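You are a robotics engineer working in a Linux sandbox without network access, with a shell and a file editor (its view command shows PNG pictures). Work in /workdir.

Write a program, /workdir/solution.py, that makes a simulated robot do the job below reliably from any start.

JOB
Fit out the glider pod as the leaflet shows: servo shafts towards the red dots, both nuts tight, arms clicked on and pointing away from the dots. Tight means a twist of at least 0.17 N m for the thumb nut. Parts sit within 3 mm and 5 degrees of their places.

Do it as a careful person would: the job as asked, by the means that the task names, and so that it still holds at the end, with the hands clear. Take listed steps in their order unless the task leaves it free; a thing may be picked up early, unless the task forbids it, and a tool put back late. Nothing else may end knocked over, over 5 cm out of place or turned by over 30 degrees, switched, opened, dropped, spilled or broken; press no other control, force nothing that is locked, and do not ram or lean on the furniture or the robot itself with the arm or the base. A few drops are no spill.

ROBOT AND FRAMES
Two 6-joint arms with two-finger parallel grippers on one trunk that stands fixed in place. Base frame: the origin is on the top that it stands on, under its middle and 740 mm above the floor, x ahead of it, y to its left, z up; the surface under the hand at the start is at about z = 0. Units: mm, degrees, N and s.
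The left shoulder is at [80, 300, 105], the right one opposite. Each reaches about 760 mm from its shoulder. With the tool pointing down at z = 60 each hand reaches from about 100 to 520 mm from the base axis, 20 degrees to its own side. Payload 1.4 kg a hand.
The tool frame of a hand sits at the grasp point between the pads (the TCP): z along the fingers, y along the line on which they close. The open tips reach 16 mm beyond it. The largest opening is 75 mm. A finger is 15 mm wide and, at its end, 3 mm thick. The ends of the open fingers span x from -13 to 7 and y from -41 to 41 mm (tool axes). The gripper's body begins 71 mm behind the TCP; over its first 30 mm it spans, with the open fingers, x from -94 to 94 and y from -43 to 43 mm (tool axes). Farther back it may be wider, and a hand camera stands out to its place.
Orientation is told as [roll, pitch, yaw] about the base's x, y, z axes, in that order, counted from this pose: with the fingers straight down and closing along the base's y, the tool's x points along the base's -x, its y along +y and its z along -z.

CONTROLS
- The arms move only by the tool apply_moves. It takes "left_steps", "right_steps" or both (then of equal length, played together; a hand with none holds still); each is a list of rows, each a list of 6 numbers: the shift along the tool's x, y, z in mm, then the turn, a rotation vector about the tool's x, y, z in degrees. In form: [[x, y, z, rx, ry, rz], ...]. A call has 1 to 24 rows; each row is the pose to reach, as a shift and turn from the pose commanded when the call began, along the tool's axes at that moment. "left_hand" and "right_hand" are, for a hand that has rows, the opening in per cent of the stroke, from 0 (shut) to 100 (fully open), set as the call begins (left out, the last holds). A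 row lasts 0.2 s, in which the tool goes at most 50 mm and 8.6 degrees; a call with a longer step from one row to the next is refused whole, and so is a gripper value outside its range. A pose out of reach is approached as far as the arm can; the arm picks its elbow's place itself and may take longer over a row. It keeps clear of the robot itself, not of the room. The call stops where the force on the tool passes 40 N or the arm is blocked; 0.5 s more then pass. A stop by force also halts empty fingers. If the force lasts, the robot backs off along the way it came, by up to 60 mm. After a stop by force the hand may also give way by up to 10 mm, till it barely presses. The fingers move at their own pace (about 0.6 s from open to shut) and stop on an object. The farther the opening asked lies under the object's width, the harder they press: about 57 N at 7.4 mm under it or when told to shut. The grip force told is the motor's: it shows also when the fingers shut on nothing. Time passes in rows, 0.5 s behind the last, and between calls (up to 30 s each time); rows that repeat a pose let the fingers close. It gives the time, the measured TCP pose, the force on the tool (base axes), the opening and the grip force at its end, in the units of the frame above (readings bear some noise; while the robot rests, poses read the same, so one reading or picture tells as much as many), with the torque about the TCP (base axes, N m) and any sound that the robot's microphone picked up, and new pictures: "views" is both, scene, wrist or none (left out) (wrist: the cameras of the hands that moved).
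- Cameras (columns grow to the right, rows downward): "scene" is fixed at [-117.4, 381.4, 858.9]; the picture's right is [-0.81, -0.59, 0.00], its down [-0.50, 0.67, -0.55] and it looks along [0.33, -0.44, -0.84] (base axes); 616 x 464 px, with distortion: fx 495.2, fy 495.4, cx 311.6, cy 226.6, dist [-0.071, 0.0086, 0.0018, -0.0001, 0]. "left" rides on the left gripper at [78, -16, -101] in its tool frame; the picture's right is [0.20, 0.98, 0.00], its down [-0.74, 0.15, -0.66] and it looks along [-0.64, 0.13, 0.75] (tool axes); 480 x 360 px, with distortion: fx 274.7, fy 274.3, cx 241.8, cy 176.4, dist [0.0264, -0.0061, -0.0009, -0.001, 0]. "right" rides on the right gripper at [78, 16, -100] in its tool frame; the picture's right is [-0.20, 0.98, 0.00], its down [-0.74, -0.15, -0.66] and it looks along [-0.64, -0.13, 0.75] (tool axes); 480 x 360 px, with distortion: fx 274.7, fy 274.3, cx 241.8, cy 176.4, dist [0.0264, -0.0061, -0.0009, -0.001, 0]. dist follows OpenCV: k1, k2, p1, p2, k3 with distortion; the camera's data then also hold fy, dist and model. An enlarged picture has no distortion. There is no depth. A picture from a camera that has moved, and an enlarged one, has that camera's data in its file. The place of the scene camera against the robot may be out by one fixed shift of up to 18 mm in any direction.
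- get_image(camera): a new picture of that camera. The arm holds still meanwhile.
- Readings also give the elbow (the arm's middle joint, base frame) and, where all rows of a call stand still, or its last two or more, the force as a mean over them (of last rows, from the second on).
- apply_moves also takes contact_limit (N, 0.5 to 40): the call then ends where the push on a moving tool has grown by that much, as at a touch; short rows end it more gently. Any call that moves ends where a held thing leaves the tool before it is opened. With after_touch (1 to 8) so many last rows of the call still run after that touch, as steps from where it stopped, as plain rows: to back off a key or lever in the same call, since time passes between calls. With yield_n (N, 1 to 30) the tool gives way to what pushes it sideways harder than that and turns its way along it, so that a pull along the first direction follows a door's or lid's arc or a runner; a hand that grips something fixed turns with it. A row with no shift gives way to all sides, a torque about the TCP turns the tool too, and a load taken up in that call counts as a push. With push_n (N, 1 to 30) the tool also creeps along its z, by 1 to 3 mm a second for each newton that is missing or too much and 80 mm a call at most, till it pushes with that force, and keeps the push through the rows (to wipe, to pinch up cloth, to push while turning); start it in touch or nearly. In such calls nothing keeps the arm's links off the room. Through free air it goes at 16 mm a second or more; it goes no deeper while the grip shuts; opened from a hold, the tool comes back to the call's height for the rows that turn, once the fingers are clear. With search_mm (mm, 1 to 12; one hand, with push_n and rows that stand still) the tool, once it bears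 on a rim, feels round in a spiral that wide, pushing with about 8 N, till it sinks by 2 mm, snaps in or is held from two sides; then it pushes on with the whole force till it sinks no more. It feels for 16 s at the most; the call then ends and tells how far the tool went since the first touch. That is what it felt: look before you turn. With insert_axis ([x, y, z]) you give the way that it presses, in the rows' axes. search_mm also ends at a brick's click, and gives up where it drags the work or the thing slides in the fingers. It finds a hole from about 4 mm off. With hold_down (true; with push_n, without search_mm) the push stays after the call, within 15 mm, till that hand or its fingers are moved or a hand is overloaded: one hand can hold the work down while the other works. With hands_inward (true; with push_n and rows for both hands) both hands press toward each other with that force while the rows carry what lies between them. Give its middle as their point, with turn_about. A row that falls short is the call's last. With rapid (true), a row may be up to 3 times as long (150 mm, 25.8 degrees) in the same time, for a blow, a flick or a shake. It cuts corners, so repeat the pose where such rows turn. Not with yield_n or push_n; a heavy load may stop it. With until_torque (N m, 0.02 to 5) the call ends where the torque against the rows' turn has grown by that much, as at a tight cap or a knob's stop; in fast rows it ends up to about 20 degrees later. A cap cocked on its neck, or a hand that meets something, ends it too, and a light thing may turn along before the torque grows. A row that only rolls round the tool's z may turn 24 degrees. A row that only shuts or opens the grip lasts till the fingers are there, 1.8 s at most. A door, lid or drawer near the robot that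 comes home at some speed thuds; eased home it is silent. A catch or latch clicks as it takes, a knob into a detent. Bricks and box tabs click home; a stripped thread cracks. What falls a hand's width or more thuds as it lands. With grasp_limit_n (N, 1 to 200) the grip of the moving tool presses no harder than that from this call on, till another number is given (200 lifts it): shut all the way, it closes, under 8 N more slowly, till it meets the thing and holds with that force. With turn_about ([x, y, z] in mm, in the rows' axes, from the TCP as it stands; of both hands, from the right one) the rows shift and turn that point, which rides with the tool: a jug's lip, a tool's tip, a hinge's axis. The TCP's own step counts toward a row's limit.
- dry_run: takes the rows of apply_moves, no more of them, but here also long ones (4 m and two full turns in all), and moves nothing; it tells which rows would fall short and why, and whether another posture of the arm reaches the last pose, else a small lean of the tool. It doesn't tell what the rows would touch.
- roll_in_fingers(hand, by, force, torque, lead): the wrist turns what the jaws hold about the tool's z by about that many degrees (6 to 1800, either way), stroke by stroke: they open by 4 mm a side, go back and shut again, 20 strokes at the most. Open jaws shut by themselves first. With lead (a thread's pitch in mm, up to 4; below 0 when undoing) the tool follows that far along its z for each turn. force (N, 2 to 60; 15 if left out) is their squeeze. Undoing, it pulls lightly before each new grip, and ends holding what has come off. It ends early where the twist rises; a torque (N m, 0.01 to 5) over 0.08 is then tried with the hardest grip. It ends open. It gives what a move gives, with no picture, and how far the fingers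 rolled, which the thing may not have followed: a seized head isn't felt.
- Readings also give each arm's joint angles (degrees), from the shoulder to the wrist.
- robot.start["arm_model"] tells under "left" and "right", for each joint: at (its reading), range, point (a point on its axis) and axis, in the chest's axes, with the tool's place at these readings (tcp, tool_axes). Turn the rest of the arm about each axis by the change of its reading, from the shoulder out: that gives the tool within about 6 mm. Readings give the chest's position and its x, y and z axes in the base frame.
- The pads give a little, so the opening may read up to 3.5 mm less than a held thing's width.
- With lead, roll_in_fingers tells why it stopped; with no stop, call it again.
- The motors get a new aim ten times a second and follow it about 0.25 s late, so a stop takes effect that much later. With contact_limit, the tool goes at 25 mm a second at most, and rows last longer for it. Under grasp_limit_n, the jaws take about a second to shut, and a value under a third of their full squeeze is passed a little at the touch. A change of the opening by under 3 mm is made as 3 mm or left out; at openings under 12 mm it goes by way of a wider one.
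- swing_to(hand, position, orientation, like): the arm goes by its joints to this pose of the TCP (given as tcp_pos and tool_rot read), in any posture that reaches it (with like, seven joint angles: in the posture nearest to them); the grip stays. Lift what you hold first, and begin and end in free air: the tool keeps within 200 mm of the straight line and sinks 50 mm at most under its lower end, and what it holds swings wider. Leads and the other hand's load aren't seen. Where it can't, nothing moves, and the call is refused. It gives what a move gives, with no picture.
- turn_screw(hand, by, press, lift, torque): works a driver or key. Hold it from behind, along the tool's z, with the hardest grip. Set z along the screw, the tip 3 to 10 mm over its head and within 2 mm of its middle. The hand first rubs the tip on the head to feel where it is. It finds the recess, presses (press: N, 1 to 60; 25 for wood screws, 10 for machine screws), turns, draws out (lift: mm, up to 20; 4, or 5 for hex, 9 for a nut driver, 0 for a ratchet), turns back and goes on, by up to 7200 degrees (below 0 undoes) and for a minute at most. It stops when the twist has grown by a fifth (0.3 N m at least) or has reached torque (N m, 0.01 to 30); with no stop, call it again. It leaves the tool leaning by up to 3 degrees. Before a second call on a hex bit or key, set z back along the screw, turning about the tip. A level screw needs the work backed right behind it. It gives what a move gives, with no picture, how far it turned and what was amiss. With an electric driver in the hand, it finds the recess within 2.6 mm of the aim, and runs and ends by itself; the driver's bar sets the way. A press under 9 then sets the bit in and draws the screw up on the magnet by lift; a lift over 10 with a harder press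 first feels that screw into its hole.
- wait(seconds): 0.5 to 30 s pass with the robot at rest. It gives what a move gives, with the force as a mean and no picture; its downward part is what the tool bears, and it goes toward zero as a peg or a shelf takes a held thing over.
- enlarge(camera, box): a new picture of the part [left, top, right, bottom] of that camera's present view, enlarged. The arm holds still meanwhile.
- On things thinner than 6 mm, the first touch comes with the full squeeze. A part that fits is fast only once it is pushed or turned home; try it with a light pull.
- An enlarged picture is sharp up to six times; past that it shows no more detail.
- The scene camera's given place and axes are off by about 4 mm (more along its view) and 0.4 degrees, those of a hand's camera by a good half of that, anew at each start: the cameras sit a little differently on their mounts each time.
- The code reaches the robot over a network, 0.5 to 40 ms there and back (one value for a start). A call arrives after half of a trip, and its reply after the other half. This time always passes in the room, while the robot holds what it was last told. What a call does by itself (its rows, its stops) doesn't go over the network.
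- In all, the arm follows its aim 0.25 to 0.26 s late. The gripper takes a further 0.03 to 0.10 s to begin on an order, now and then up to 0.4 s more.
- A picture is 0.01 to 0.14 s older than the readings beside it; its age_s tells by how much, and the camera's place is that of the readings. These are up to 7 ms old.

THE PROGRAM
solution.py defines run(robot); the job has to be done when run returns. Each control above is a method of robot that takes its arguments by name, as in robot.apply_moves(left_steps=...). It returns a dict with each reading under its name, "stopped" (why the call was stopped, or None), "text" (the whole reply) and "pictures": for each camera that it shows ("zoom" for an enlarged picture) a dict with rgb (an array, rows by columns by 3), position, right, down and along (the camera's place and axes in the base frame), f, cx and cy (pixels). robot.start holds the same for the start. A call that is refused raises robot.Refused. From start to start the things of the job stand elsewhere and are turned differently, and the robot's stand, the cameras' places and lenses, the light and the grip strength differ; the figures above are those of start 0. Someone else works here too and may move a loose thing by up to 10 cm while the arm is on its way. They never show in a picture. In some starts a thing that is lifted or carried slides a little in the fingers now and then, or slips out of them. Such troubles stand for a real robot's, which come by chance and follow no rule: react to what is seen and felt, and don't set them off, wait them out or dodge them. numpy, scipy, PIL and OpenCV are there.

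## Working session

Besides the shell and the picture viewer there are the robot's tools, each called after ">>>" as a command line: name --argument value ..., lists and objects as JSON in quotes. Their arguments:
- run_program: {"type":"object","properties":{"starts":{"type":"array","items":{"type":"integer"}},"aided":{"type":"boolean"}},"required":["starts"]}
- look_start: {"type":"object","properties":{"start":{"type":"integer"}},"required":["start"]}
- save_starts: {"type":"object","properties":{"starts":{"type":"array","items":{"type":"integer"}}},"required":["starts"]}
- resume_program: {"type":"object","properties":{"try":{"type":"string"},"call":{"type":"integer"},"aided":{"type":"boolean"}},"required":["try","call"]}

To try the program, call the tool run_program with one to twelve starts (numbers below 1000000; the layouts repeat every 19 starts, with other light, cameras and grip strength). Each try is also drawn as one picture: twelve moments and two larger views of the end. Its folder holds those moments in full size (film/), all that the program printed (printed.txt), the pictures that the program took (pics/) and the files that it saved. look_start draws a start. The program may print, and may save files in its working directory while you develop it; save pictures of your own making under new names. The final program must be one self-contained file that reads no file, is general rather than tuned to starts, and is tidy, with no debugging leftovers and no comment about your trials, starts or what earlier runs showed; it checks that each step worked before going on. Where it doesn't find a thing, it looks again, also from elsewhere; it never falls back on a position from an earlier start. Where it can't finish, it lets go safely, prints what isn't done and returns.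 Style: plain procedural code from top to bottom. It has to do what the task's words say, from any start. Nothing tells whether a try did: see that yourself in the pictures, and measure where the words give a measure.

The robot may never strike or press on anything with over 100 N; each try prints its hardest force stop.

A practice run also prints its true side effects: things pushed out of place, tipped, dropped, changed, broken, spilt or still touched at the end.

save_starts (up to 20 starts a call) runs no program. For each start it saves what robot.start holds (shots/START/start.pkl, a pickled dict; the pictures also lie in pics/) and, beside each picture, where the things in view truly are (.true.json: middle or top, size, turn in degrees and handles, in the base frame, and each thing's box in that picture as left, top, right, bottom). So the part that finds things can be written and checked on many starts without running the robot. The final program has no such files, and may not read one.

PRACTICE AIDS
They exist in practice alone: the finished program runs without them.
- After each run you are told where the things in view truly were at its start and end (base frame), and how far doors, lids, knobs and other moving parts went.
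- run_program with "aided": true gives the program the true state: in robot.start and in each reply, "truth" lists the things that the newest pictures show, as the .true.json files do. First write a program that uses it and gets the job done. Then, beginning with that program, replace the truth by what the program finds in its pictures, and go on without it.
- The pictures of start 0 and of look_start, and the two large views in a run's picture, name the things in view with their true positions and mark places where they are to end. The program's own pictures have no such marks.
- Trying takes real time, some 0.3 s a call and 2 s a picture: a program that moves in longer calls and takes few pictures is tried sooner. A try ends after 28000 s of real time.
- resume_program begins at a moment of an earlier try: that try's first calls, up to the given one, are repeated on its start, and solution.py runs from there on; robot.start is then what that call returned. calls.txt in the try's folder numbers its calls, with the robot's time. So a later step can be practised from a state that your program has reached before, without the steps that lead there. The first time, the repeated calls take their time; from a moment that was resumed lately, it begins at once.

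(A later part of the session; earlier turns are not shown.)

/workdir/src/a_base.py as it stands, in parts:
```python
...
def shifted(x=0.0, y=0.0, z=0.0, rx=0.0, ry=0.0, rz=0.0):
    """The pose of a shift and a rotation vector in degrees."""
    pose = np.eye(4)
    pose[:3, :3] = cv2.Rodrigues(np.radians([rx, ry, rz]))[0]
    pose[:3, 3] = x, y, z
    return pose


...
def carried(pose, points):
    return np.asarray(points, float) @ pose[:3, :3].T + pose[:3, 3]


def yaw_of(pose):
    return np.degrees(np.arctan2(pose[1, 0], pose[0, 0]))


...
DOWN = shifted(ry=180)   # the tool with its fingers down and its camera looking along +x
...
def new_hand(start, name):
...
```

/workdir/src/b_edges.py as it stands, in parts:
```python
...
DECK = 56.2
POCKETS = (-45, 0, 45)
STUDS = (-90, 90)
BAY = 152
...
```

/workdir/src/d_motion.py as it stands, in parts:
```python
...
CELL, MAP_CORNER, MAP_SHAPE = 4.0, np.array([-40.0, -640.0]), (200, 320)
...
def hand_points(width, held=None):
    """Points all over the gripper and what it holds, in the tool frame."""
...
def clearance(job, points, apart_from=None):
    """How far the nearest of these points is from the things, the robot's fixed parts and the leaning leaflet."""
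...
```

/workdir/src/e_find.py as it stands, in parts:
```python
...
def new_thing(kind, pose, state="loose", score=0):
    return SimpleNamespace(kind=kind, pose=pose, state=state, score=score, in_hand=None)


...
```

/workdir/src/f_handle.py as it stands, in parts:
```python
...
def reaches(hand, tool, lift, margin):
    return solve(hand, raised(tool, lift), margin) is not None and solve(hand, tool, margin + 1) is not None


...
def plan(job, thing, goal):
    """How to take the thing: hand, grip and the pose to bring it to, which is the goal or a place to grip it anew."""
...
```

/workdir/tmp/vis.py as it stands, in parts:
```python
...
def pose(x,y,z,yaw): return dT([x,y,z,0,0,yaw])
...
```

```bash
cd /workdir && cat src/f_handle.py src/x_dev.py; cat src/x_exp.py; cat tmp/lib0.py tmp/ov.py
```

```text
# ---------------------------------------------------------------- choosing a grip

# For each kind: the tool's turn on it, its width there, the fingertips' height on it and how little that grip is liked.
GRIPS = {
    "servo": [(0, 20, 29.5, 0), (180, 20, 29.5, 1), (90, 40, 31, 3), (270, 40, 31, 3)],
    "frame": [(0, 56, -1, 0), (180, 56, -1, 0)],
    "nut": [(turn, 24, 4.5, 0) for turn in range(0, 360, 20)],
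    "arm": [(0, 11.6, 1.5, 0)],
    "battery": [(0, 29, 19, 0), (180, 29, 19, 0), (90, 52, 19, 3), (270, 52, 19, 3)],
}
HEIGHTS = {"servo": 46, "frame": 4, "nut": 13, "arm": 10, "battery": 29}
DEPTHS = {"servo": 26.8, "frame": 16.6, "nut": 12, "arm": 4, "battery": 23}   # from the first touch to its place
TURNS = {"servo": [0], "frame": [0, 180], "nut": range(0, 360, 20), "arm": [0], "battery": [0, 180]}


def grips_for(kind):
    grips = []
    for turn, width, height, cost in GRIPS[kind]:
        for lean in (0, 12, -12, 24, -24, 34):
            pose = shifted(z=height + 0.08 * abs(lean), rz=turn) @ shifted(ry=-lean) @ shifted(z=15) @ DOWN
            grips.append(SimpleNamespace(pose=pose, width=width, lean=lean, opening=min(75, width + 20),
                                         over=HEIGHTS[kind] - height + 10, cost=cost + abs(lean) / 5))
    return sorted(grips, key=lambda grip: grip.cost)


def reaches(hand, tool, lift, margin):
    return solve(hand, raised(tool, lift), margin) is not None and solve(hand, tool, margin + 1) is not None


def pick_cost(job, hand, thing, pose, grip, margin=2.5):
    """How awkward it is to take the thing at this pose with this grip; infinite where it can't be done."""
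    tool = pose @ grip.pose
    if not reaches(hand, tool, grip.over, margin):
        return np.inf
    points = carried(tool, hand_points(grip.opening))
    room = clearance(job, points, thing)
    low = points[points[:, 2] < 10]
    clutter = max(0, 8 - on_map(job.free_distance, low).min()) if len(low) else 0
    return np.inf if room < 1 else grip.cost + 0.8 * max(0, 10 - room) + 0.5 * clutter


def fitting_pose(job, hand, thing, goal, grip, margin=2.5):
    """The goal, turned as the thing's shape allows, that this hand and grip reach best; or None."""
    if thing.kind == "nut" and grip.lean:
        return None
    poses = [goal @ shifted(rz=turn) for turn in TURNS[thing.kind]]
    poses.sort(key=lambda pose: abs(wrapped(yaw_of(pose @ grip.pose @ DOWN) - bearing(hand, goal[:3, 3]))))
    tool = poses[0] @ grip.pose
    if reaches(hand, tool, DEPTHS[thing.kind] + 6, margin) and clearance(job, carried(tool, BODY)) > 5:
        return poses[0]
    return None


def free_places(job, thing, middle):
    """Places on the table with room for the thing, the nearest to a middle first."""
    places = np.array([(x, y, 0) for x in range(90, 480, 15) for y in range(-420, 421, 15)], float)
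    places = places[on_map(job.free_distance, places) > (30 if thing.kind == "nut" else 40)]
    chosen = []
    for place in places[np.argsort(norm(places - middle, axis=1))]:
        if all(norm(place - other) > 40 for other in chosen) and clearance(job, place[None] + (0, 0, 10), thing) > 42:
            chosen.append(place)
    return chosen[:20]


def plan(job, thing, goal):
    """How to take the thing: hand, grip and the pose to bring it to, which is the goal or a place to grip it anew."""
    holds = [(hand, grip) for hand in job.hands for grip in grips_for(thing.kind)]
    first = [(pick_cost(job, hand, thing, thing.pose, grip), hand, grip) for hand, grip in holds]
    first = sorted((one for one in first if one[0] < np.inf), key=lambda one: one[0])
    for cost, hand, grip in first:
        pose = fitting_pose(job, hand, thing, goal, grip)
        if pose is not None:
            return SimpleNamespace(thing=thing, hand=hand, grip=grip, pose=pose, final=True, cost=cost)
    if not first or thing.kind in ("arm", "frame"):
        return None
    second = [(hand, grip) for hand, grip in holds if not grip.lean and fitting_pose(job, hand, thing, goal, grip, 4) is not None]
    for place in free_places(job, thing, (thing.pose[:3, 3] + goal[:3, 3]) / 2 - (60, 0, 0)):
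        for cost, hand, grip in first[:3]:
            for roll in (0, 45, -45, 90, -90):
                pose = shifted(*place, rz=bearing(hand, place) + roll - yaw_of(grip.pose @ DOWN))
                if pick_cost(job, hand, thing, pose, grip, 4) < grip.cost + 3 and any(
                        pick_cost(job, other, thing, pose, hold, 7) < 3.5 for other, hold in second):
                    return SimpleNamespace(thing=thing, hand=hand, grip=grip, pose=pose, final=False, cost=cost + 20)
    return None


# ---------------------------------------------------------------- picking up and putting down

def middle_of(thing):
    return carried(thing.pose, (0, 0, 0.7 * HEIGHTS[thing.kind]))


def find_again(job, hand, thing):
    """Looks closely at a loose thing and corrects its pose. Tells whether it is where it was thought to be."""
    views = look(job, hand, middle_of(thing), 75 if thing.kind == "frame" else 38)
    for reach in (4, 8):
        one = fit(views, OUTLINES[thing.kind], thing.pose, (5, 5, 4, 0.7, 0.7, 8), reach, solids_of([thing]))
        if one.share > SURE[thing.kind] - 0.08 and one.hits > 0.5 * len(OUTLINES[thing.kind]):
            thing.pose, thing.score = levelled(one.pose), np.inf
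            return True
    job.things.remove(thing)
    notice(job, views[:1])
    return False


def find_held(hand, views):
    """Corrects how the held thing sits in the fingers. Tells whether it is there."""
    thing = hand.held
    spread = (3, 0.6, 3, 0.7, 4, 4 if thing.kind in ("nut", "arm") else 0.7)
    for reach in (2.5, 6):
        one = fit(views, OUTLINES[thing.kind], thing.pose, spread, reach, solids_of([thing]), inv(thing.in_hand) @ shifted(z=10))
        if one.share > 0.55:
            thing.pose, thing.in_hand = one.pose, inv(true_tool(hand)) @ one.pose
            return True
    return False


def holding(hand, grip):
    return grip.width - 5 < hand.width < grip.width + 3


def pick(job, way):
    """Takes the thing and lifts it a little. Tells whether the hand holds it."""
    thing, hand, grip = way.thing, way.hand, way.grip
    for other in job.hands:
        if other is not hand:
            park(job, other)
    calibrate(hand)
    if not travel(job, hand, lifted(hand, thing.pose @ grip.pose), grip.opening) or not find_again(job, hand, thing):
        return False
    for _ in range(3):
        over = solve(hand, raised(thing.pose @ grip.pose, grip.over), 1)
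        if over is None or not follow(job, hand, between(hand, hand.joints, over)) or not find_again(job, hand, thing):
            return False
        if apart(true_tool(hand), thing.pose @ grip.pose) < 3:
            break
    tool = thing.pose @ grip.pose
    glide(job, hand, raised(tool, 4), 8)
    glide(job, hand, tool, 3)
    stand(job, hand, 1, 0)
    if not holding(hand, grip):
        stand(job, hand, 1, grip.opening)
        glide(job, hand, raised(tool, grip.over))
        return False
    thing.state, thing.in_hand, hand.held = "held", inv(true_tool(hand)) @ thing.pose, thing
    glide(job, hand, raised(tool, grip.over), 6)
    return holding(hand, grip) and find_held(hand, look(job, hand, carried(true_tool(hand), (0, 0, 20)), 45))


def line_up(job, hand, pose, slack=0.35):
    """Brings the held thing to a pose close over the pod, by sight of both. Tells whether it could see them."""
    for _ in range(5):
        glide(job, hand, pose @ inv(hand.held.in_hand), 5)
        views = look(job, hand, pose[:3, 3], 45)
        if not find_held(hand, views) or not relocate(job, views):
            return False
        miss = as_step(inv(pose) @ hand.held.pose)
        if norm(miss[:2]) < slack and abs(miss[2]) < 2 and abs(miss[3:]).max() < 0.6:
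            break
    return True


import pickle,time,sys
np.set_printoptions(precision=2,suppress=True,linewidth=200)
VIEWS=[];NCALL=[0];LAST={};FITS=[]
def say(*a): print(*[('%.2f'%x if isinstance(x,float) else x) for x in a],file=LOG,flush=True)
LOG=open('log.txt','w')
class Spy:
    def __init__(s,r): s.r=r;s.start=r.start;s.Refused=r.Refused
    def __getattr__(s,n):
        def f(**k):
            NCALL[0]+=1;rep=getattr(s.r,n)(**k)
            if 'truth' in rep and rep['truth']: LAST['truth']=rep['truth']
            if 't' in rep: LAST['reply']={a:b for a,b in rep.items() if a!='pictures'}
            extra=[l for l in rep['text'].split('\n') if not l.startswith(('t:','left_','right_','chest','left joints allow','right joints allow'))] if 't' in rep else []
            if rep.get('stopped') or extra: say('  #%d'%NCALL[0],n,'STOP' if rep.get('stopped') else '',rep.get('stopped') or '',' | '.join(extra)[:400])
            return rep
        return f
_look=look
def look(*a,**k):
    v=_look(*a,**k);VIEWS.append([SimpleNamespace(**{**vars(x),'rgb':x.rgb.astype(np.uint8),'hand':x.hand.name}) for x in v])
    for x in v: x.index=len(VIEWS)-1
    return v
_fit=fit
def fit(views,outline,guess,spread,reach,solids=(),pivot=np.eye(4)):
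    f=_fit(views,outline,guess,spread,reach,solids,pivot);who=sys._getframe(1).f_code.co_name
    if who not in('<listcomp>','spot'):
        say('    v%d'%views[0].index,who,'sh',float(f.share),f.hits,as_step(inv(guess@pivot)@f.pose@pivot))
        FITS.append(dict(view=views[0].index,who=who,cams=[v.camera for v in views],outline=outline,guess=guess,spread=spread,reach=reach,solids=list(solids),pivot=pivot,pose=f.pose))
    return f
def dump(job):
    r=job.robot;job.robot=None;pickle.dump((VIEWS,FITS,job),open('views.pkl','wb'));job.robot=r
def state(hand,tag=''):
    r=LAST['reply'];h=hand.name
    say('  #%d'%NCALL[0],tag,'F',np.array(r[h+'_ft_force']),'M',np.array(r[h+'_moment']),'w',r[h+'_gripper_width'],r[h+'_grasp_force'])
def run(robot):
    job=SimpleNamespace(robot=Spy(robot),things=[],leaflet_distance=np.full(MAP_SHAPE,500.),free=np.zeros(MAP_SHAPE,bool),bright=np.zeros(MAP_SHAPE,bool),hands=[new_hand(robot.start,n) for n in('left','right')])
    hand=job.hands[1]
    T=shifted(330,-420,60)@DOWN
    travel(job,hand,solve(hand,T),opening=1);stand(job,hand,3)
    O=hand.read;cmd=np.zeros(6)
    def mv(step,n=1,hold=0,**k):
        nonlocal cmd
        step=np.array(step,float);cmd=cmd+step
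        r=act(job,hand,[step*(i+1)/n for i in range(n)]+[step]*hold,**k)
        say('cmd',cmd[:3],'err',(as_step(inv(O)@hand.read)-cmd),'F',np.array(r['right_ft_force']),k or '')
    def wt():
        r=job.robot.wait(seconds=1);take_readings(hand,r);say('   wait',(as_step(inv(O)@hand.read)-cmd),'F',np.array(r['right_ft_force']))
    for d in(5,5,-5,-5): mv((0,0,d,0,0,0),2);wt();wt()
    for d in(.5,.5,.5,-.5,-.5,-.5): mv((d,0,0,0,0,0))
    for d in(5,-5): mv((0,d,0,0,0,0),2,8)
    for k in range(4): mv((0,0,0,0,0,0),1)
    for k in range(2): mv((0,0,10,0,0,0),20);mv((0,0,-10,0,0,0),20)
    mv((0,0,30,0,0,0),5)
    for k in range(8): mv((0,0,5,0,0,0),3)
    wt();wt()
    mv((0,0,-10,0,0,0),3);mv((0,0,-10,0,0,0),3);mv((0,0,-10,0,0,0),3)
    for n in(5,15,30): mv((0,0,0,0,0,0),8,push_n=n);wt()
    mv((0,0,-20,0,0,0),3)
import glob as _g
exec(''.join(open(f).read() for f in sorted(_g.glob('/workdir/src/[a-h]_*.py'))))
import pickle
from PIL import Image
np.set_printoptions(precision=2,suppress=True,linewidth=200)
from vis import tile
def bright(rgb): return np.clip(255*(rgb/255.)**.75,0,255).astype(np.uint8)
def overlay(view,outline,pose,sc=1,solids=()):
    im=cv2.resize(bright(view.rgb),None,fx=sc,fy=sc,interpolation=cv2.INTER_CUBIC)
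    for u in (edge_places(view,visible_part(view,outline,pose,solids),pose)[1]+.5)*sc-.5: cv2.circle(im,(int(u[0]*8),int(u[1]*8)),8,(255,0,255),-1,cv2.LINE_AA,3)
    return im
# ov.py RUN ncols view[:0|1] ...  overlays all logged fits of these views
from lib0 import *
import sys
V,F,job=pickle.load(open(f'/workdir/runs/{sys.argv[1]}/views.pkl','rb'));ims=[]
for a in sys.argv[3:]:
    i,j=(list(map(int,a.split(':')))+[-1])[:2];v=V[i][j];im=bright(v.rgb).copy()
    if v.hidden is not None: cv2.drawContours(im,cv2.findContours(v.hidden.astype(np.uint8),0,1)[0],-1,(0,120,255),1)
    for f,col in zip([f for f in F if f['view']==i],[(255,0,255),(0,255,255),(255,128,0),(0,255,0)]*3):
        v.camera=f['cams'][j]
        for u in edge_places(v,visible_part(v,f['outline'],f['guess'],f['solids']),f['pose'])[1]: cv2.circle(im,(int(u[0]*8),int(u[1]*8)),8,col,-1,cv2.LINE_AA,3)
    cv2.putText(im,a,(3,14),0,0.5,(255,0,255),1);ims.append(im)
tile(ims,int(sys.argv[2]))
```

View /workdir/start0/pics/000_scene.png

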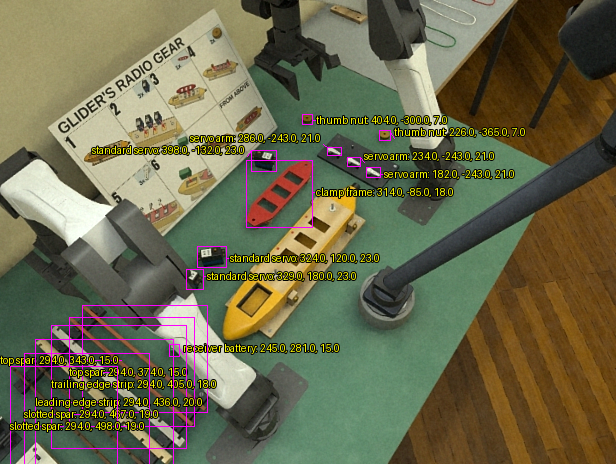

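```bash
cd /workdir && ls runs runs/010_start1 shots/0 shots/0/pics tmp | head -120; cat runs/010_start1/log.txt | tail -90
```

```text
runs:
002_start1
003_start1
004_start1
005_start1
006_start0
006_start4
006_start9
007_start1
008_start1
009_start0
009_start11
009_start4
009_start9
010_start1
011_start1

runs/010_start1:
calls.txt
film
film.png
log.txt
pics
printed.txt
solution.py
views.pkl

shots/0:
pics
start.pkl

shots/0/pics:
000_left.json
000_left.png
000_left.true.json
000_right.json
000_right.png
000_right.true.json
000_scene.json
000_scene.png
000_scene.true.json

tmp:
Ts.pkl
Ts2.pkl
a.png
b.png
ba.py
ba2.py
cal1.py
cal2.py
cal3.py
cal4.py
cal5.py
cal_006_start0.pkl
cal_006_start4.pkl
cal_006_start9.pkl
cover.py
fing.py
fing2.py
kin.py
lib0.py
lm.py
m0.png
m12.png
m18.png
m6.png
m_fing.py
m_rest.py
m_servo.py
m_servo2.py
meas.py
mg.py
mont.py
ov.py
reach.py
t1.py
t2.py
t3.py
t_held.py
t_map.py
t_spot.py
t_stat.py
vis.py
  #129 apply_moves   left joints allow a turn about the tool's z of: [130.0, -110.0]
  #130 apply_moves   left joints allow a turn about the tool's z of: [130.0, -110.0]
    v38 find_held sh 0.76 113 [ 0.38 -0.13 -0.31  0.25 -1.3   0.07]
  #133 picked F [-1.6  0.3 -1. ] M [-0.02 -0.04 -0.03] w 19.00 54.90
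  #134 apply_moves   left joints allow a turn about the tool's z of: [180.0, -60.0]
  #135 apply_moves   left joints allow a turn about the tool's z of: [180.0, -60.0]
    v39 find_held sh 0.71 104 [-0.23  0.16  0.33 -0.69 -0.17 -0.28]
    v39 relocate sh 0.88 274 [-0.11  0.58 -0.33 -0.15 -0.41  0.01]
  #139 apply_moves   left joints allow a turn about the tool's z of: [180.0, -60.0]
    v40 find_held sh 0.72 108 [ 0.15  0.11 -0.17 -0.75  0.25 -0.37]
    v40 relocate sh 0.82 251 [-0.92  0.29  0.12  0.08  0.07 -0.12]
  #143 apply_moves   left joints allow a turn about the tool's z of: [180.0, -60.0]
    v41 find_held sh 0.76 115 [ 0.89 -0.01 -0.95 -0.44  1.38 -0.44]
    v41 relocate sh 0.89 271 [-0.13  0.07 -0.13 -0.06 -0.08 -0.07]
  #147 apply_moves   left joints allow a turn about the tool's z of: [180.0, -60.0]
    v42 find_held sh 0.70 105 [-1.03  0.12  0.99 -0.07 -1.71  0.09]
    v42 relocate sh 0.88 269 [ 0.01  0.07  0.1   0.02 -0.03  0.  ]
  #151 apply_moves   left joints allow a turn about the tool's z of: [180.0, -60.0]
    v43 find_held sh 0.73 104 [ 0.08  0.04 -0.13 -0.13 -0.03 -0.1 ]
    v43 relocate sh 0.88 268 [-0.41  0.25  0.23 -0.06  0.06 -0.03]
lined True [ 0.68 -0.1   2.18 -0.21 -0.58  0.16]
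  #155 apply_moves   left joints allow a turn about the tool's z of: [170.0, -60.0]
  #155 h27 [ 0.14  0.96 26.59  0.03  0.11 -0.31] F [-4.9  5.8 -2.5] M [ 0.   -0.04  0.04] w 19.00 55.40
  #156 apply_moves   left joints allow a turn about the tool's z of: [180.0, -60.0]
  #156 h24 [-0.31  0.51 24.37  0.21  0.1   0.13] F [-2.9  3.3 -1.7] M [ 0.    0.01 -0.04] w 19.00 55.50
  #157 apply_moves   left joints allow a turn about the tool's z of: [180.0, -60.0]
  #157 h21 [ 0.85  0.58 21.94 -0.09 -0.18  0.08] F [ 4.2 -6.7  2. ] M [0.05 0.02 0.  ] w 19.00 54.70
  #158 apply_moves   left joints allow a turn about the tool's z of: [180.0, -60.0]
  #158 h18 [ 0.41  0.06 17.04 -0.09 -0.19 -0.02] F [ 0.6  0.1 -0.1] M [ 0.04 -0.01  0.  ] w 19.00 55.00
  #159 apply_moves   left joints allow a turn about the tool's z of: [180.0, -60.0]
  #159 h10 [0.49 0.24 9.69 0.02 0.11 0.09] F [-4.   5.6 -2.6] M [ 0.01 -0.02  0.03] w 19.00 54.60
  #160 apply_moves   left joints allow a turn about the tool's z of: [180.0, -60.0]
  #160 h2 [-0.41 -0.62  2.81  0.11 -0.2  -0.19] F [ 1.3 -1.6  2. ] M [ 0.02  0.03 -0.03] w 19.00 55.30
  #161 apply_moves   left joints allow a turn about the tool's z of: [180.0, -60.0]
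  #161 h-2 [ 0.22 -0.3  -0.16 -0.29 -0.17  0.04] F [ 2.7 -3.7  2.4] M [ 0.07 -0.06  0.03] w 19.00 55.00
  #165 apply_moves   left joints allow a turn about the tool's z of: [180.0, -60.0]
  #166 apply_moves   left joints allow a turn about the tool's z of: [180.0, -60.0]
    v45 relocate sh 0.91 275 [ 0.75 -0.72 -0.18  0.03  0.12  0.  ]
    v45 go sh 0.96 156 [-0.39  0.28 -0.55  0.16  0.8  -0.5 ]
plan 0.22 2
way left 20 0 0.00 [390.62  52.55  -1.43]
  #170 apply_moves   left joints allow a turn about the tool's z of: [140.0, -100.0]
    v46 find_again sh 0.82 180 [ 0.27 -1.41  0.98  0.57 -0.96 -0.29]
  #174 apply_moves   left joints allow a turn about the tool's z of: [140.0, -100.0]
    v47 find_again sh 0.91 192 [ 0.19  1.7  -0.3   1.32 -0.79  0.41]
  #178 apply_moves   left joints allow a turn about the tool's z of: [140.0, -100.0]
  #179 apply_moves   left joints allow a turn about the tool's z of: [140.0, -100.0]
  #180 apply_moves   left joints allow a turn about the tool's z of: [140.0, -100.0]
  #181 apply_moves   left joints allow a turn about the tool's z of: [140.0, -100.0]
    v48 find_held sh 0.78 115 [ 0.66  0.17 -0.89  0.65 -1.23 -0.01]
  #184 picked F [-0.5 -1.  -0.3] M [ 0.   -0.02  0.  ] w 19.00 54.70
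  #185 apply_moves   left joints allow a turn about the tool's z of: [170.0, -70.0]
  #186 apply_moves   left joints allow a turn about the tool's z of: [170.0, -70.0]
    v49 find_held sh 0.79 118 [ 0.54 -0.41 -0.08  1.77  2.36  0.76]
    v49 relocate sh 0.88 435 [ 0.79 -0.21 -0.06 -0.05 -0.23  0.11]
  #190 apply_moves   left joints allow a turn about the tool's z of: [170.0, -70.0]
    v50 find_held sh 0.90 133 [ 0.2   0.08 -0.27 -0.86  0.45 -0.19]
    v50 relocate sh 0.90 435 [ 0.29  0.14 -0.23 -0.02 -0.02  0.05]
  #194 apply_moves   left joints allow a turn about the tool's z of: [170.0, -70.0]
    v51 find_held sh 0.73 108 [ 2.82 -0.6  -3.55  1.26  2.1   0.27]
    v51 relocate sh 0.91 445 [-0.1  -0.26  0.33 -0.    0.    0.01]
  #198 apply_moves   left joints allow a turn about the tool's z of: [170.0, -70.0]
    v52 find_held sh 0.74 111 [-2.62  0.01  3.    1.3  -2.15  0.3 ]
    v52 relocate sh 0.88 431 [-0.13  0.23 -0.08  0.03 -0.04 -0.13]
  #202 apply_moves   left joints allow a turn about the tool's z of: [170.0, -70.0]
    v53 find_held sh 0.65 93 [ 0.87 -0.51 -1.15  1.88  0.47  0.29]
    v53 relocate sh 0.91 445 [ 0.2   0.27 -0.25 -0.06  0.21  0.04]
lined True [ 0.06 -1.38  3.56 -1.99 -0.31 -0.35]
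  #206 apply_moves   left joints allow a turn about the tool's z of: [170.0, -60.0]
  #206 h27 [-0.43 -1.41 27.73 -0.22 -0.12 -0.2 ] F [-0.8  1.5 -1.3] M [ 0.01  0.05 -0.06] w 19.00 54.90
  #207 apply_moves   left joints allow a turn about the tool's z of: [170.0, -60.0]
  #207 h24 [ 0.23 -1.3  27.55 -0.33 -0.32  0.19] F [ 1.8 -2.6  3. ] M [ 0.04  0.04 -0.03] w 19.00 55.40
  #208 apply_moves   left joints allow a turn about the tool's z of: [170.0, -60.0]
  #208 h21 [ 0.93 -0.73 26.9  -0.53 -0.42  0.29] F [-2.   1.3  3.3] M [0.   0.03 0.04] w 19.00 55.30
  #212 apply_moves   left joints allow a turn about the tool's z of: [170.0, -60.0]
  #213 apply_moves   left hand out of reach, approached as far as the arm can: row 3 (row 3: joint 4 at its end (1 is at the shoulder); short by 9.0 mm and 0.0 degrees) | left joints allow a turn about the tool's z of: [10.0, -70.0]
    v55 relocate sh 0.84 393 [-0.68  0.96  0.27 -0.11  0.09 -0.09]
    v55 go sh 0.19 33 [ 0.67 -1.8   5.43 -0.95 -2.67  0.52]
plan 0.10 1
way left 40 0 3.00 [467.05 230.52  -1.56]
  #217 apply_moves   left joints allow a turn about the tool's z of: [160.0, -80.0]
    v56 find_again sh 0.93 219 [ 1.98  1.16  0.78 -0.65  0.22  0.69]
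  #221 apply_moves   left joints allow a turn about the tool's z of: [160.0, -80.0]
    v57 find_again sh 0.93 220 [-0.16 -0.52 -0.04 -0.68  0.19  0.04]
  #225 apply_moves   left joints allow a turn about the tool's z of: [160.0, -80.0]
  #226 apply_moves   left joints allow a turn about the tool's z of: [160.0, -80.0]
  #227 apply_moves   left joints allow a turn about the tool's z of: [160.0, -80.0]
  #228 apply_moves   left joints allow a turn about the tool's z of: [160.0, -80.0]
  #229 apply_moves   left joints allow a turn about the tool's z of: [160.0, -80.0]
pick failed
```

```bash
cd /workdir && ls runs/002_start1/pics runs/003_start1/pics | grep -v json | head -60; cat tmp/mg.py; cat shots/0/pics/000_scene.true.json | head -c 2500
```

```text
runs/002_start1/pics:
000_left.png
000_right.png
000_scene.png

runs/003_start1/pics:
000_left.png
000_right.png
000_scene.png
001_zoom.png
002_zoom.png
003_zoom.png
004_zoom.png
005_zoom.png
006_zoom.png
007_zoom.png
008_zoom.png
009_zoom.png
010_zoom.png
011_zoom.png
import sys,numpy as np
from PIL import Image
out=sys.argv[1]; n=int(sys.argv[2]); fs=sys.argv[3:]
ims=[Image.open(f).convert('RGB') for f in fs]
w=max(i.width for i in ims);h=max(i.height for i in ims)
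r=(len(ims)+n-1)//n
M=Image.new('RGB',(w*n,h*r))
for k,i in enumerate(ims): M.paste(i,((k%n)*w,(k//n)*h))
M.save(out)
{"time_s": 0.0, "things": [{"name": "standard servo", "centre": [398.0, -132.0, 23.0], "size": [20.0, 54.0, 46.0], "yaw": -71.0, "tilt": 0, "foot_top_z": [0.0, 46.0], "box": [251, 150, 276, 171]}, {"name": "standard servo", "centre": [329.0, 180.0, 23.0], "size": [20.0, 54.0, 46.0], "yaw": -80.0, "tilt": 0, "foot_top_z": [0.0, 46.0], "box": [186, 269, 203, 289]}, {"name": "standard servo", "centre": [324.0, 120.0, 23.0], "size": [20.0, 54.0, 46.0], "yaw": 137.0, "tilt": 0, "foot_top_z": [0.0, 46.0], "box": [197, 246, 226, 267]}, {"name": "clamp frame", "centre": [314.0, -85.0, 18.0], "size": [202.0, 56.0, 4.0], "yaw": -90.0, "tilt": 0, "foot_top_z": [16.0, 20.0], "box": [246, 160, 312, 227]}, {"name": "receiver battery", "centre": [245.0, 281.0, 15.0], "size": [52.0, 29.0, 29.0], "yaw": -135.0, "tilt": 0, "foot_top_z": [0.0, 29.0], "box": [169, 344, 179, 356]}, {"name": "servo arm", "centre": [182.0, -243.0, 21.0], "size": [12.0, 33.0, 10.0], "yaw": -90.0, "tilt": 0, "foot_top_z": [16.0, 26.0], "box": [366, 167, 380, 177]}, {"name": "servo arm", "centre": [234.0, -243.0, 21.0], "size": [12.0, 33.0, 10.0], "yaw": -90.0, "tilt": 0, "foot_top_z": [16.0, 26.0], "box": [347, 157, 360, 166]}, {"name": "servo arm", "centre": [286.0, -243.0, 21.0], "size": [12.0, 33.0, 10.0], "yaw": -90.0, "tilt": 0, "foot_top_z": [16.0, 26.0], "box": [327, 147, 341, 155]}, {"name": "thumb nut", "centre": [404.0, -300.0, 7.0], "size": [25.0, 24.0, 13.0], "yaw": 134.0, "tilt": 0, "foot_top_z": [0.0, 13.0], "box": [302, 114, 312, 124]}, {"name": "thumb nut", "centre": [226.0, -365.0, 7.0], "size": [25.0, 24.0, 13.0], "yaw": -72.0, "tilt": 0, "foot_top_z": [0.0, 13.0], "box": [379,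 130, 390, 140]}, {"name": "top spar", "centre": [294.0, 343.0, 15.0], "size": [312.0, 6.0, 6.0], "yaw": 0.0, "tilt": 0, "foot_top_z": [12.0, 18.0], "box": [82, 305, 207, 412]}, {"name": "top spar", "centre": [294.0, 374.0, 15.0], "size": [312.0, 6.0, 6.0], "yaw": 0.0, "tilt": 0, "foot_top_z": [12.0, 18.0], "box": [69, 317, 194, 426]}, {"name": "trailing edge strip", "centre": [294.0, 405.0, 18.0], "size": [328.0, 13.0, 12.0], "yaw": 0.0, "tilt": 0, "foot_top_z": [12.0, 24.0], "box": [51, 325, 186, 448]}, {"name": "leading edge strip", "centre": [294.0, 436.0, 20.0], "size": [328.0, 14.0, 16.0], "yaw": 0.0, "tilt": 0, "foot_top_z": [12.0, 28.0], "box": [35, 339, 173, 465]}, {"name": "slotted spar", "centre": [294.0, 467.0, 19.0], "size": [328.0, 4.0, 14.0], "yaw": 0.0, "tilt": 0, "foot_top_z": [12.0, 26.0],
```

```bash
cd /workdir && python tmp/mg.py tmp/a.png 3 runs/003_start1/pics/00[1-6]_zoom.png; python -c "
from PIL import Image; print(Image.open('tmp/a.png').size)"
```

```text
(1848, 924)
```

View /workdir/tmp/a.png

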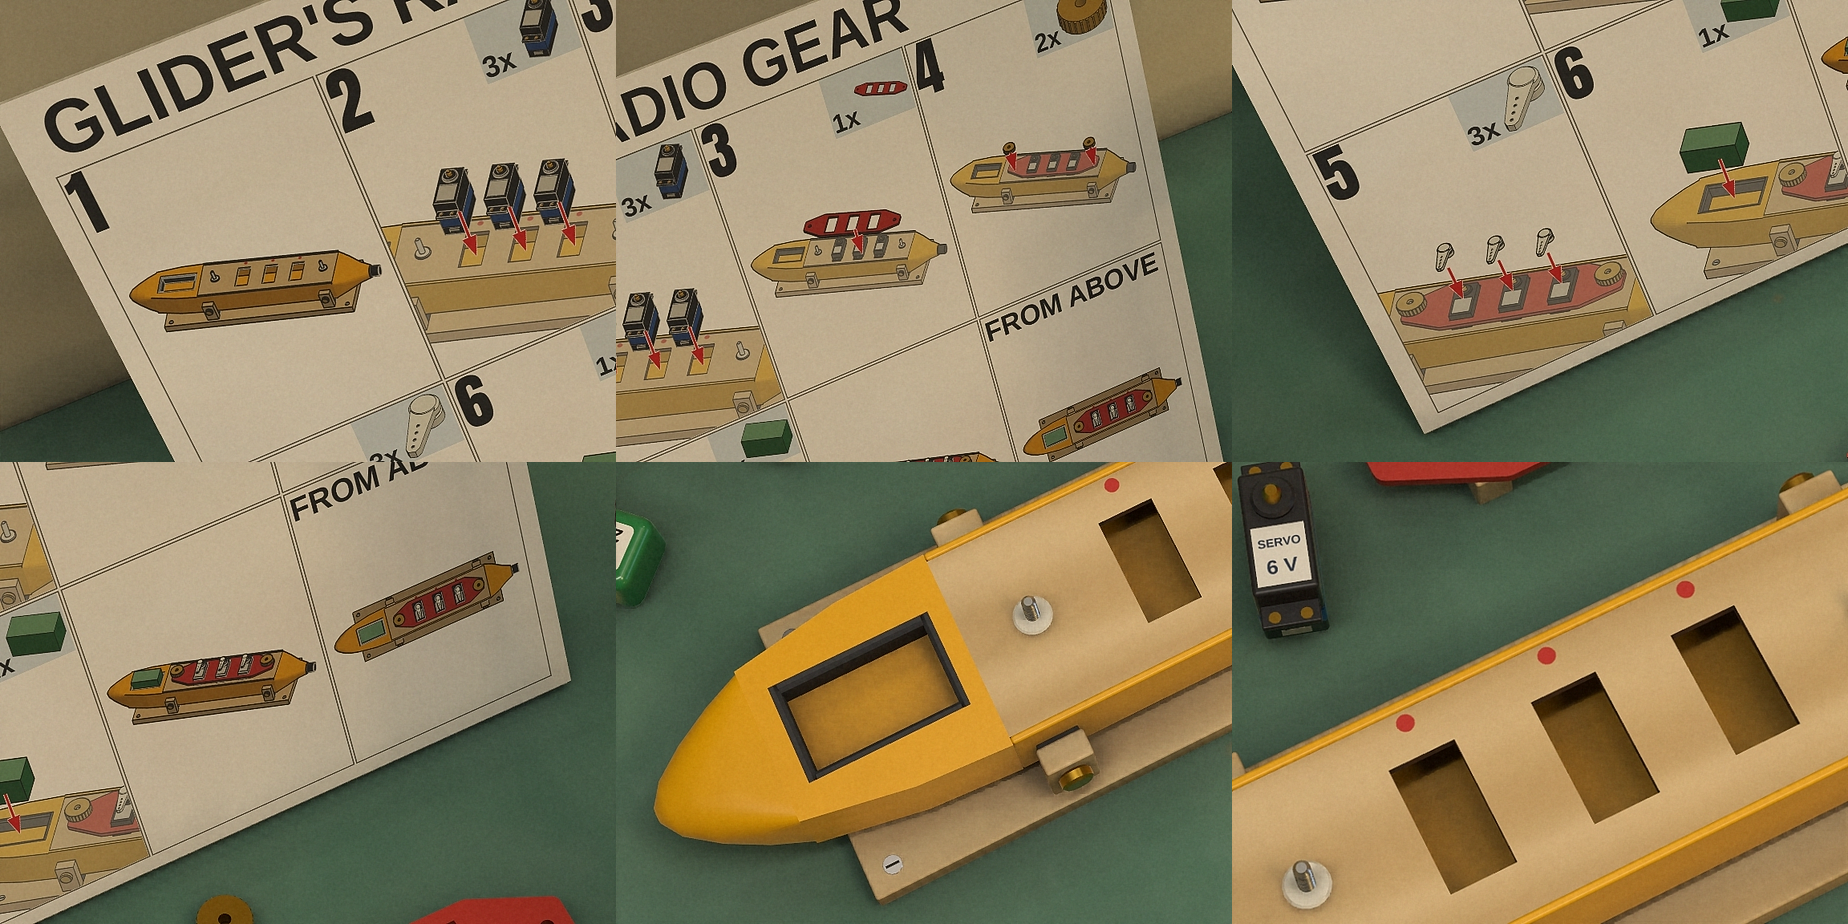

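```bash
cd /workdir && cat > tmp/t_plan.py <<'EOF'
from lib0 import *
import json,sys,time
NAMES={'standard servo':'servo','clamp frame':'frame','receiver battery':'battery','servo arm':'arm','thumb nut':'nut'}
def truth_job(n):
    st=pickle.load(open(f'/workdir/shots/{n}/start.pkl','rb'))
    things={}
    for c in('scene','left','right'):
        for t in json.load(open(f'/workdir/shots/{n}/pics/000_{c}.true.json'))['things']: things[(t['name'],tuple(t['centre']))]=t
    job=SimpleNamespace(things=[],hands=[new_hand(st,h) for h in('left','right')])
    free=np.ones(MAP_SHAPE,np.uint8)
    for t in things.values():
        k=NAMES.get(t['name']);x,y,z=t['centre'];yaw=t['yaw']
        if k=='frame': job.pod=new_thing('pod',shifted(x-129,y+85),'fitted');job.things.append(job.pod);p=shifted(x,y,16,rz=90)
        elif k=='arm': p=shifted(x+10.5,y,16)
        elif k=='servo': p=shifted(x,y,rz=yaw+90)
        elif k: p=shifted(x,y,t['foot_top_z'][0],rz=yaw)
        if k: job.things.append(new_thing(k,p))
        r=cv2.boxPoints((((y-MAP_CORNER[1])/CELL,(x-MAP_CORNER[0])/CELL),(t['size'][1]/CELL,t['size'][0]/CELL),-yaw))
        cv2.fillConvexPoly(free,r.astype(np.int32),0)
    px,py=job.pod.pose[:2,3]
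    cells=np.indices(MAP_SHAPE).transpose(1,2,0)*CELL+MAP_CORNER
    free[(abs(cells[...,0]-px)<50)&(abs(cells[...,1]-py-20)<200)]=0
    free[(abs(cells[...,0]-px-49)<90)&(abs(cells[...,1]-py+243)<32)]=0
    job.free_distance=CELL*cv2.distanceTransform(free,cv2.DIST_L2,3)
    job.leaflet_distance=np.full(MAP_SHAPE,500.)
    return job
if __name__=='__main__':
  for n in range(19):
    job=truth_job(n);P=job.pod.pose;out=[];t0=time.time()
    for kind,goal in goals(P):
        ways=[plan(job,t,goal) for t in job.things if t.kind==kind and t.state=='loose']
        ways=[w for w in ways if w]
        if not ways: out.append(kind[0]+':NONE' if any(t.kind==kind and t.state=='loose' for t in job.things) else kind[0]+':-');continue
        w=min(ways,key=lambda w:w.cost);s=''
        if not w.final:
            s='%s%d/%d>'%(w.hand.name[0],w.grip.lean,w.grip.width);w.thing.pose=w.pose;w=plan(job,w.thing,goal)
        out.append(kind[0]+':'+s+'%s%d'%(w.hand.name[0],w.grip.lean)+('' if w.final else '!')+('/%d'%w.grip.width if w.grip.width in(40,52) else '')+('(%.0f)'%(w.cost-w.grip.cost) if w.cost-w.grip.cost>2 else ''))
        w.thing.pose,w.thing.state=w.pose,'fitted'
    print(n,P[:2,3],' '.join(out),'%.0fs'%(time.time()-t0))
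EOF
python - <<'EOF'
import re
p='/workdir/src/f_handle.py';s=open(p).read()
s=s.replace('''"servo": [(0, 20, 29.5, 0), (180, 20, 29.5, 1), (90, 40, 31, 3), (270, 40, 31, 3)],''','''"servo": [(0, 20, 29.5, 0), (180, 20, 29.5, 1)],''')
s=s.replace('''def grips_for(kind):''','''def goals(pod):
    """The leaflet's steps: each part's kind and its pose on the pod."""
    steps = [("servo", shifted(0, y, DECK - 26.8)) for y in POCKETS] + [("frame", shifted(z=DECK + 2.6, rz=90))]
    steps += [("nut", shifted(0, y, DECK + 6.6)) for y in STUDS] + [("arm", shifted(10.1, y, DECK + 15.2)) for y in POCKETS]
    return [(kind, pod @ pose) for kind, pose in steps + [("battery", shifted(0, BAY, DECK - 23, rz=90))]]


def grips_for(kind):''')
open(p,'w').write(s)
EOF
cd tmp && OMP_NUM_THREADS=1 python t_plan.py
```

```text
0 [185.   0.] s:r0 s:l0 s:l0 f:r0 n:r0 n:r0/24>l0 a:r0 a:r0 a:r-12 b:l0 3s
1 [285.   0.] s:l0 s:l0 s:l0/20>l0 f:r0 n:r0 n:r0/24>l0 a:r0 a:r0 a:r0 b:l0 3s
2 [285.   0.] s:r0 s:l0 s:l0/20>l0 f:r0 n:r0 n:r0/24>l0 a:r0 a:r0 a:r0 b:l12 3s
3 [ 185. -100.] s:r0 s:r0 s:l0 f:r0 n:r0 n:r0 a:r0 a:r0 a:r-12 b:l0 2s
4 [ 285. -100.] s:l-12 s:l0 s:l24 f:r0 n:r0 n:r0(4) a:r0 a:r0 a:r0 b:l0 2s
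5 [185.   0.] s:l0 s:l0 s:l0 f:r0 n:r0 n:l0 a:r0 a:r0 a:- b:l0 2s
6 [235.  50.] s:l12 s:l-12 s:l12/20>l0 f:l0 n:l0 n:l0(6) a:r0 a:r0 a:r12 b:l0 2s
7 [285.   0.] s:l0 s:l0 s:l12 f:r0 n:r0 n:r0/24>l0 a:r0 a:r0 a:r0 b:- 3s
8 [ 285. -100.] s:r0 s:l0 s:l12 f:r0 n:r0 n:r0 a:r0 a:r0 a:r0 b:r12 2s
9 [285. 100.] s:l0 s:l12 s:l0/20>l0 f:l0 n:r0 n:r0/24>l0 a:r12 a:r12 a:l34 b:l12 3s
10 [285.  50.] s:l0 s:l34 s:l0/20>l0 f:l12 n:r0 n:- a:r0 a:r0 a:r12 b:l0 1s
11 [285. 100.] s:l0 s:l0 s:l0 f:l0 n:r0 n:- a:r12 a:r12 a:l34 b:l0 1s
12 [285. 100.] s:l0 s:l0 s:l-12(2) f:l0 n:l0 n:r0/24>l0 a:r12 a:r12 a:l34 b:l34/52 3s
13 [285.  50.] s:l0 s:l0 s:l24 f:l12 n:r0 n:r0/24>l0 a:r0 a:r0 a:r12 b:l0 3s
14 [185.   0.] s:l0 s:l0 s:r0 f:r0 n:r0 n:- a:r0 a:r0 a:r-12 b:l0 1s
15 [185. -50.] s:l0 s:r0 s:r12(5) f:r0 n:r0 n:r0 a:r0 a:r0 a:r-12 b:l0 2s
16 [285. -50.] s:l12 s:NONE s:NONE f:r0 n:r0 n:r0/24>l0 a:r0 a:r0 a:r0 b:l0 2s
17 [185.   0.] s:l0 s:l0 s:l0(3) f:r0 n:r0(6) n:- a:r0 a:r0 a:r-12 b:l0 1s
18 [285.   0.] s:l0 s:l0 s:l12/20>l0 f:r0 n:r0 n:r0/24>l0 a:r0 a:r0 a:r0 b:r24 3s
```

```bash
cd /workdir/tmp && cat > t_plan2.py <<'EOF'
from t_plan import *
job=truth_job(16)
for t in job.things:
    print(t.kind,t.pose[:3,3],yaw_of(t.pose))
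for t in job.things:
    if t.kind=='servo':
        for h in job.hands:
            print(t.pose[:2,3],h.name,[(g.lean,round(yaw_of(g.pose@DOWN)),reaches(h,t.pose@g.pose,g.over,2.5),round(clearance(job,carried(t.pose@g.pose,hand_points(g.opening)),t))) for g in grips_for('servo') if reaches(h,t.pose@g.pose,g.over,2.5)])
EOF
OMP_NUM_THREADS=1 python t_plan2.py
```

```text
servo [508. 136.   0.] 67.0
servo [380. 176.   0.] -72.0
pod [285. -50.   0.] 0.0
frame [ 414. -135.   16.] 90.0
battery [483. 239.   0.] 20.0
arm [ 292.5 -293.    16. ] 0.0
arm [ 344.5 -293.    16. ] 0.0
arm [ 396.5 -293.    16. ] 0.0
nut [ 207. -399.    0.] 122.0
nut [ 467. -303.    0.] 161.0
[508. 136.] left []
[508. 136.] right []
[380. 176.] left [(0, 0, True, 38), (12, 0, True, 39), (-12, 0, True, 39), (24, 0, True, 41), (-24, 180, True, 43), (34, 0, True, 43)]
[380. 176.] right []
```

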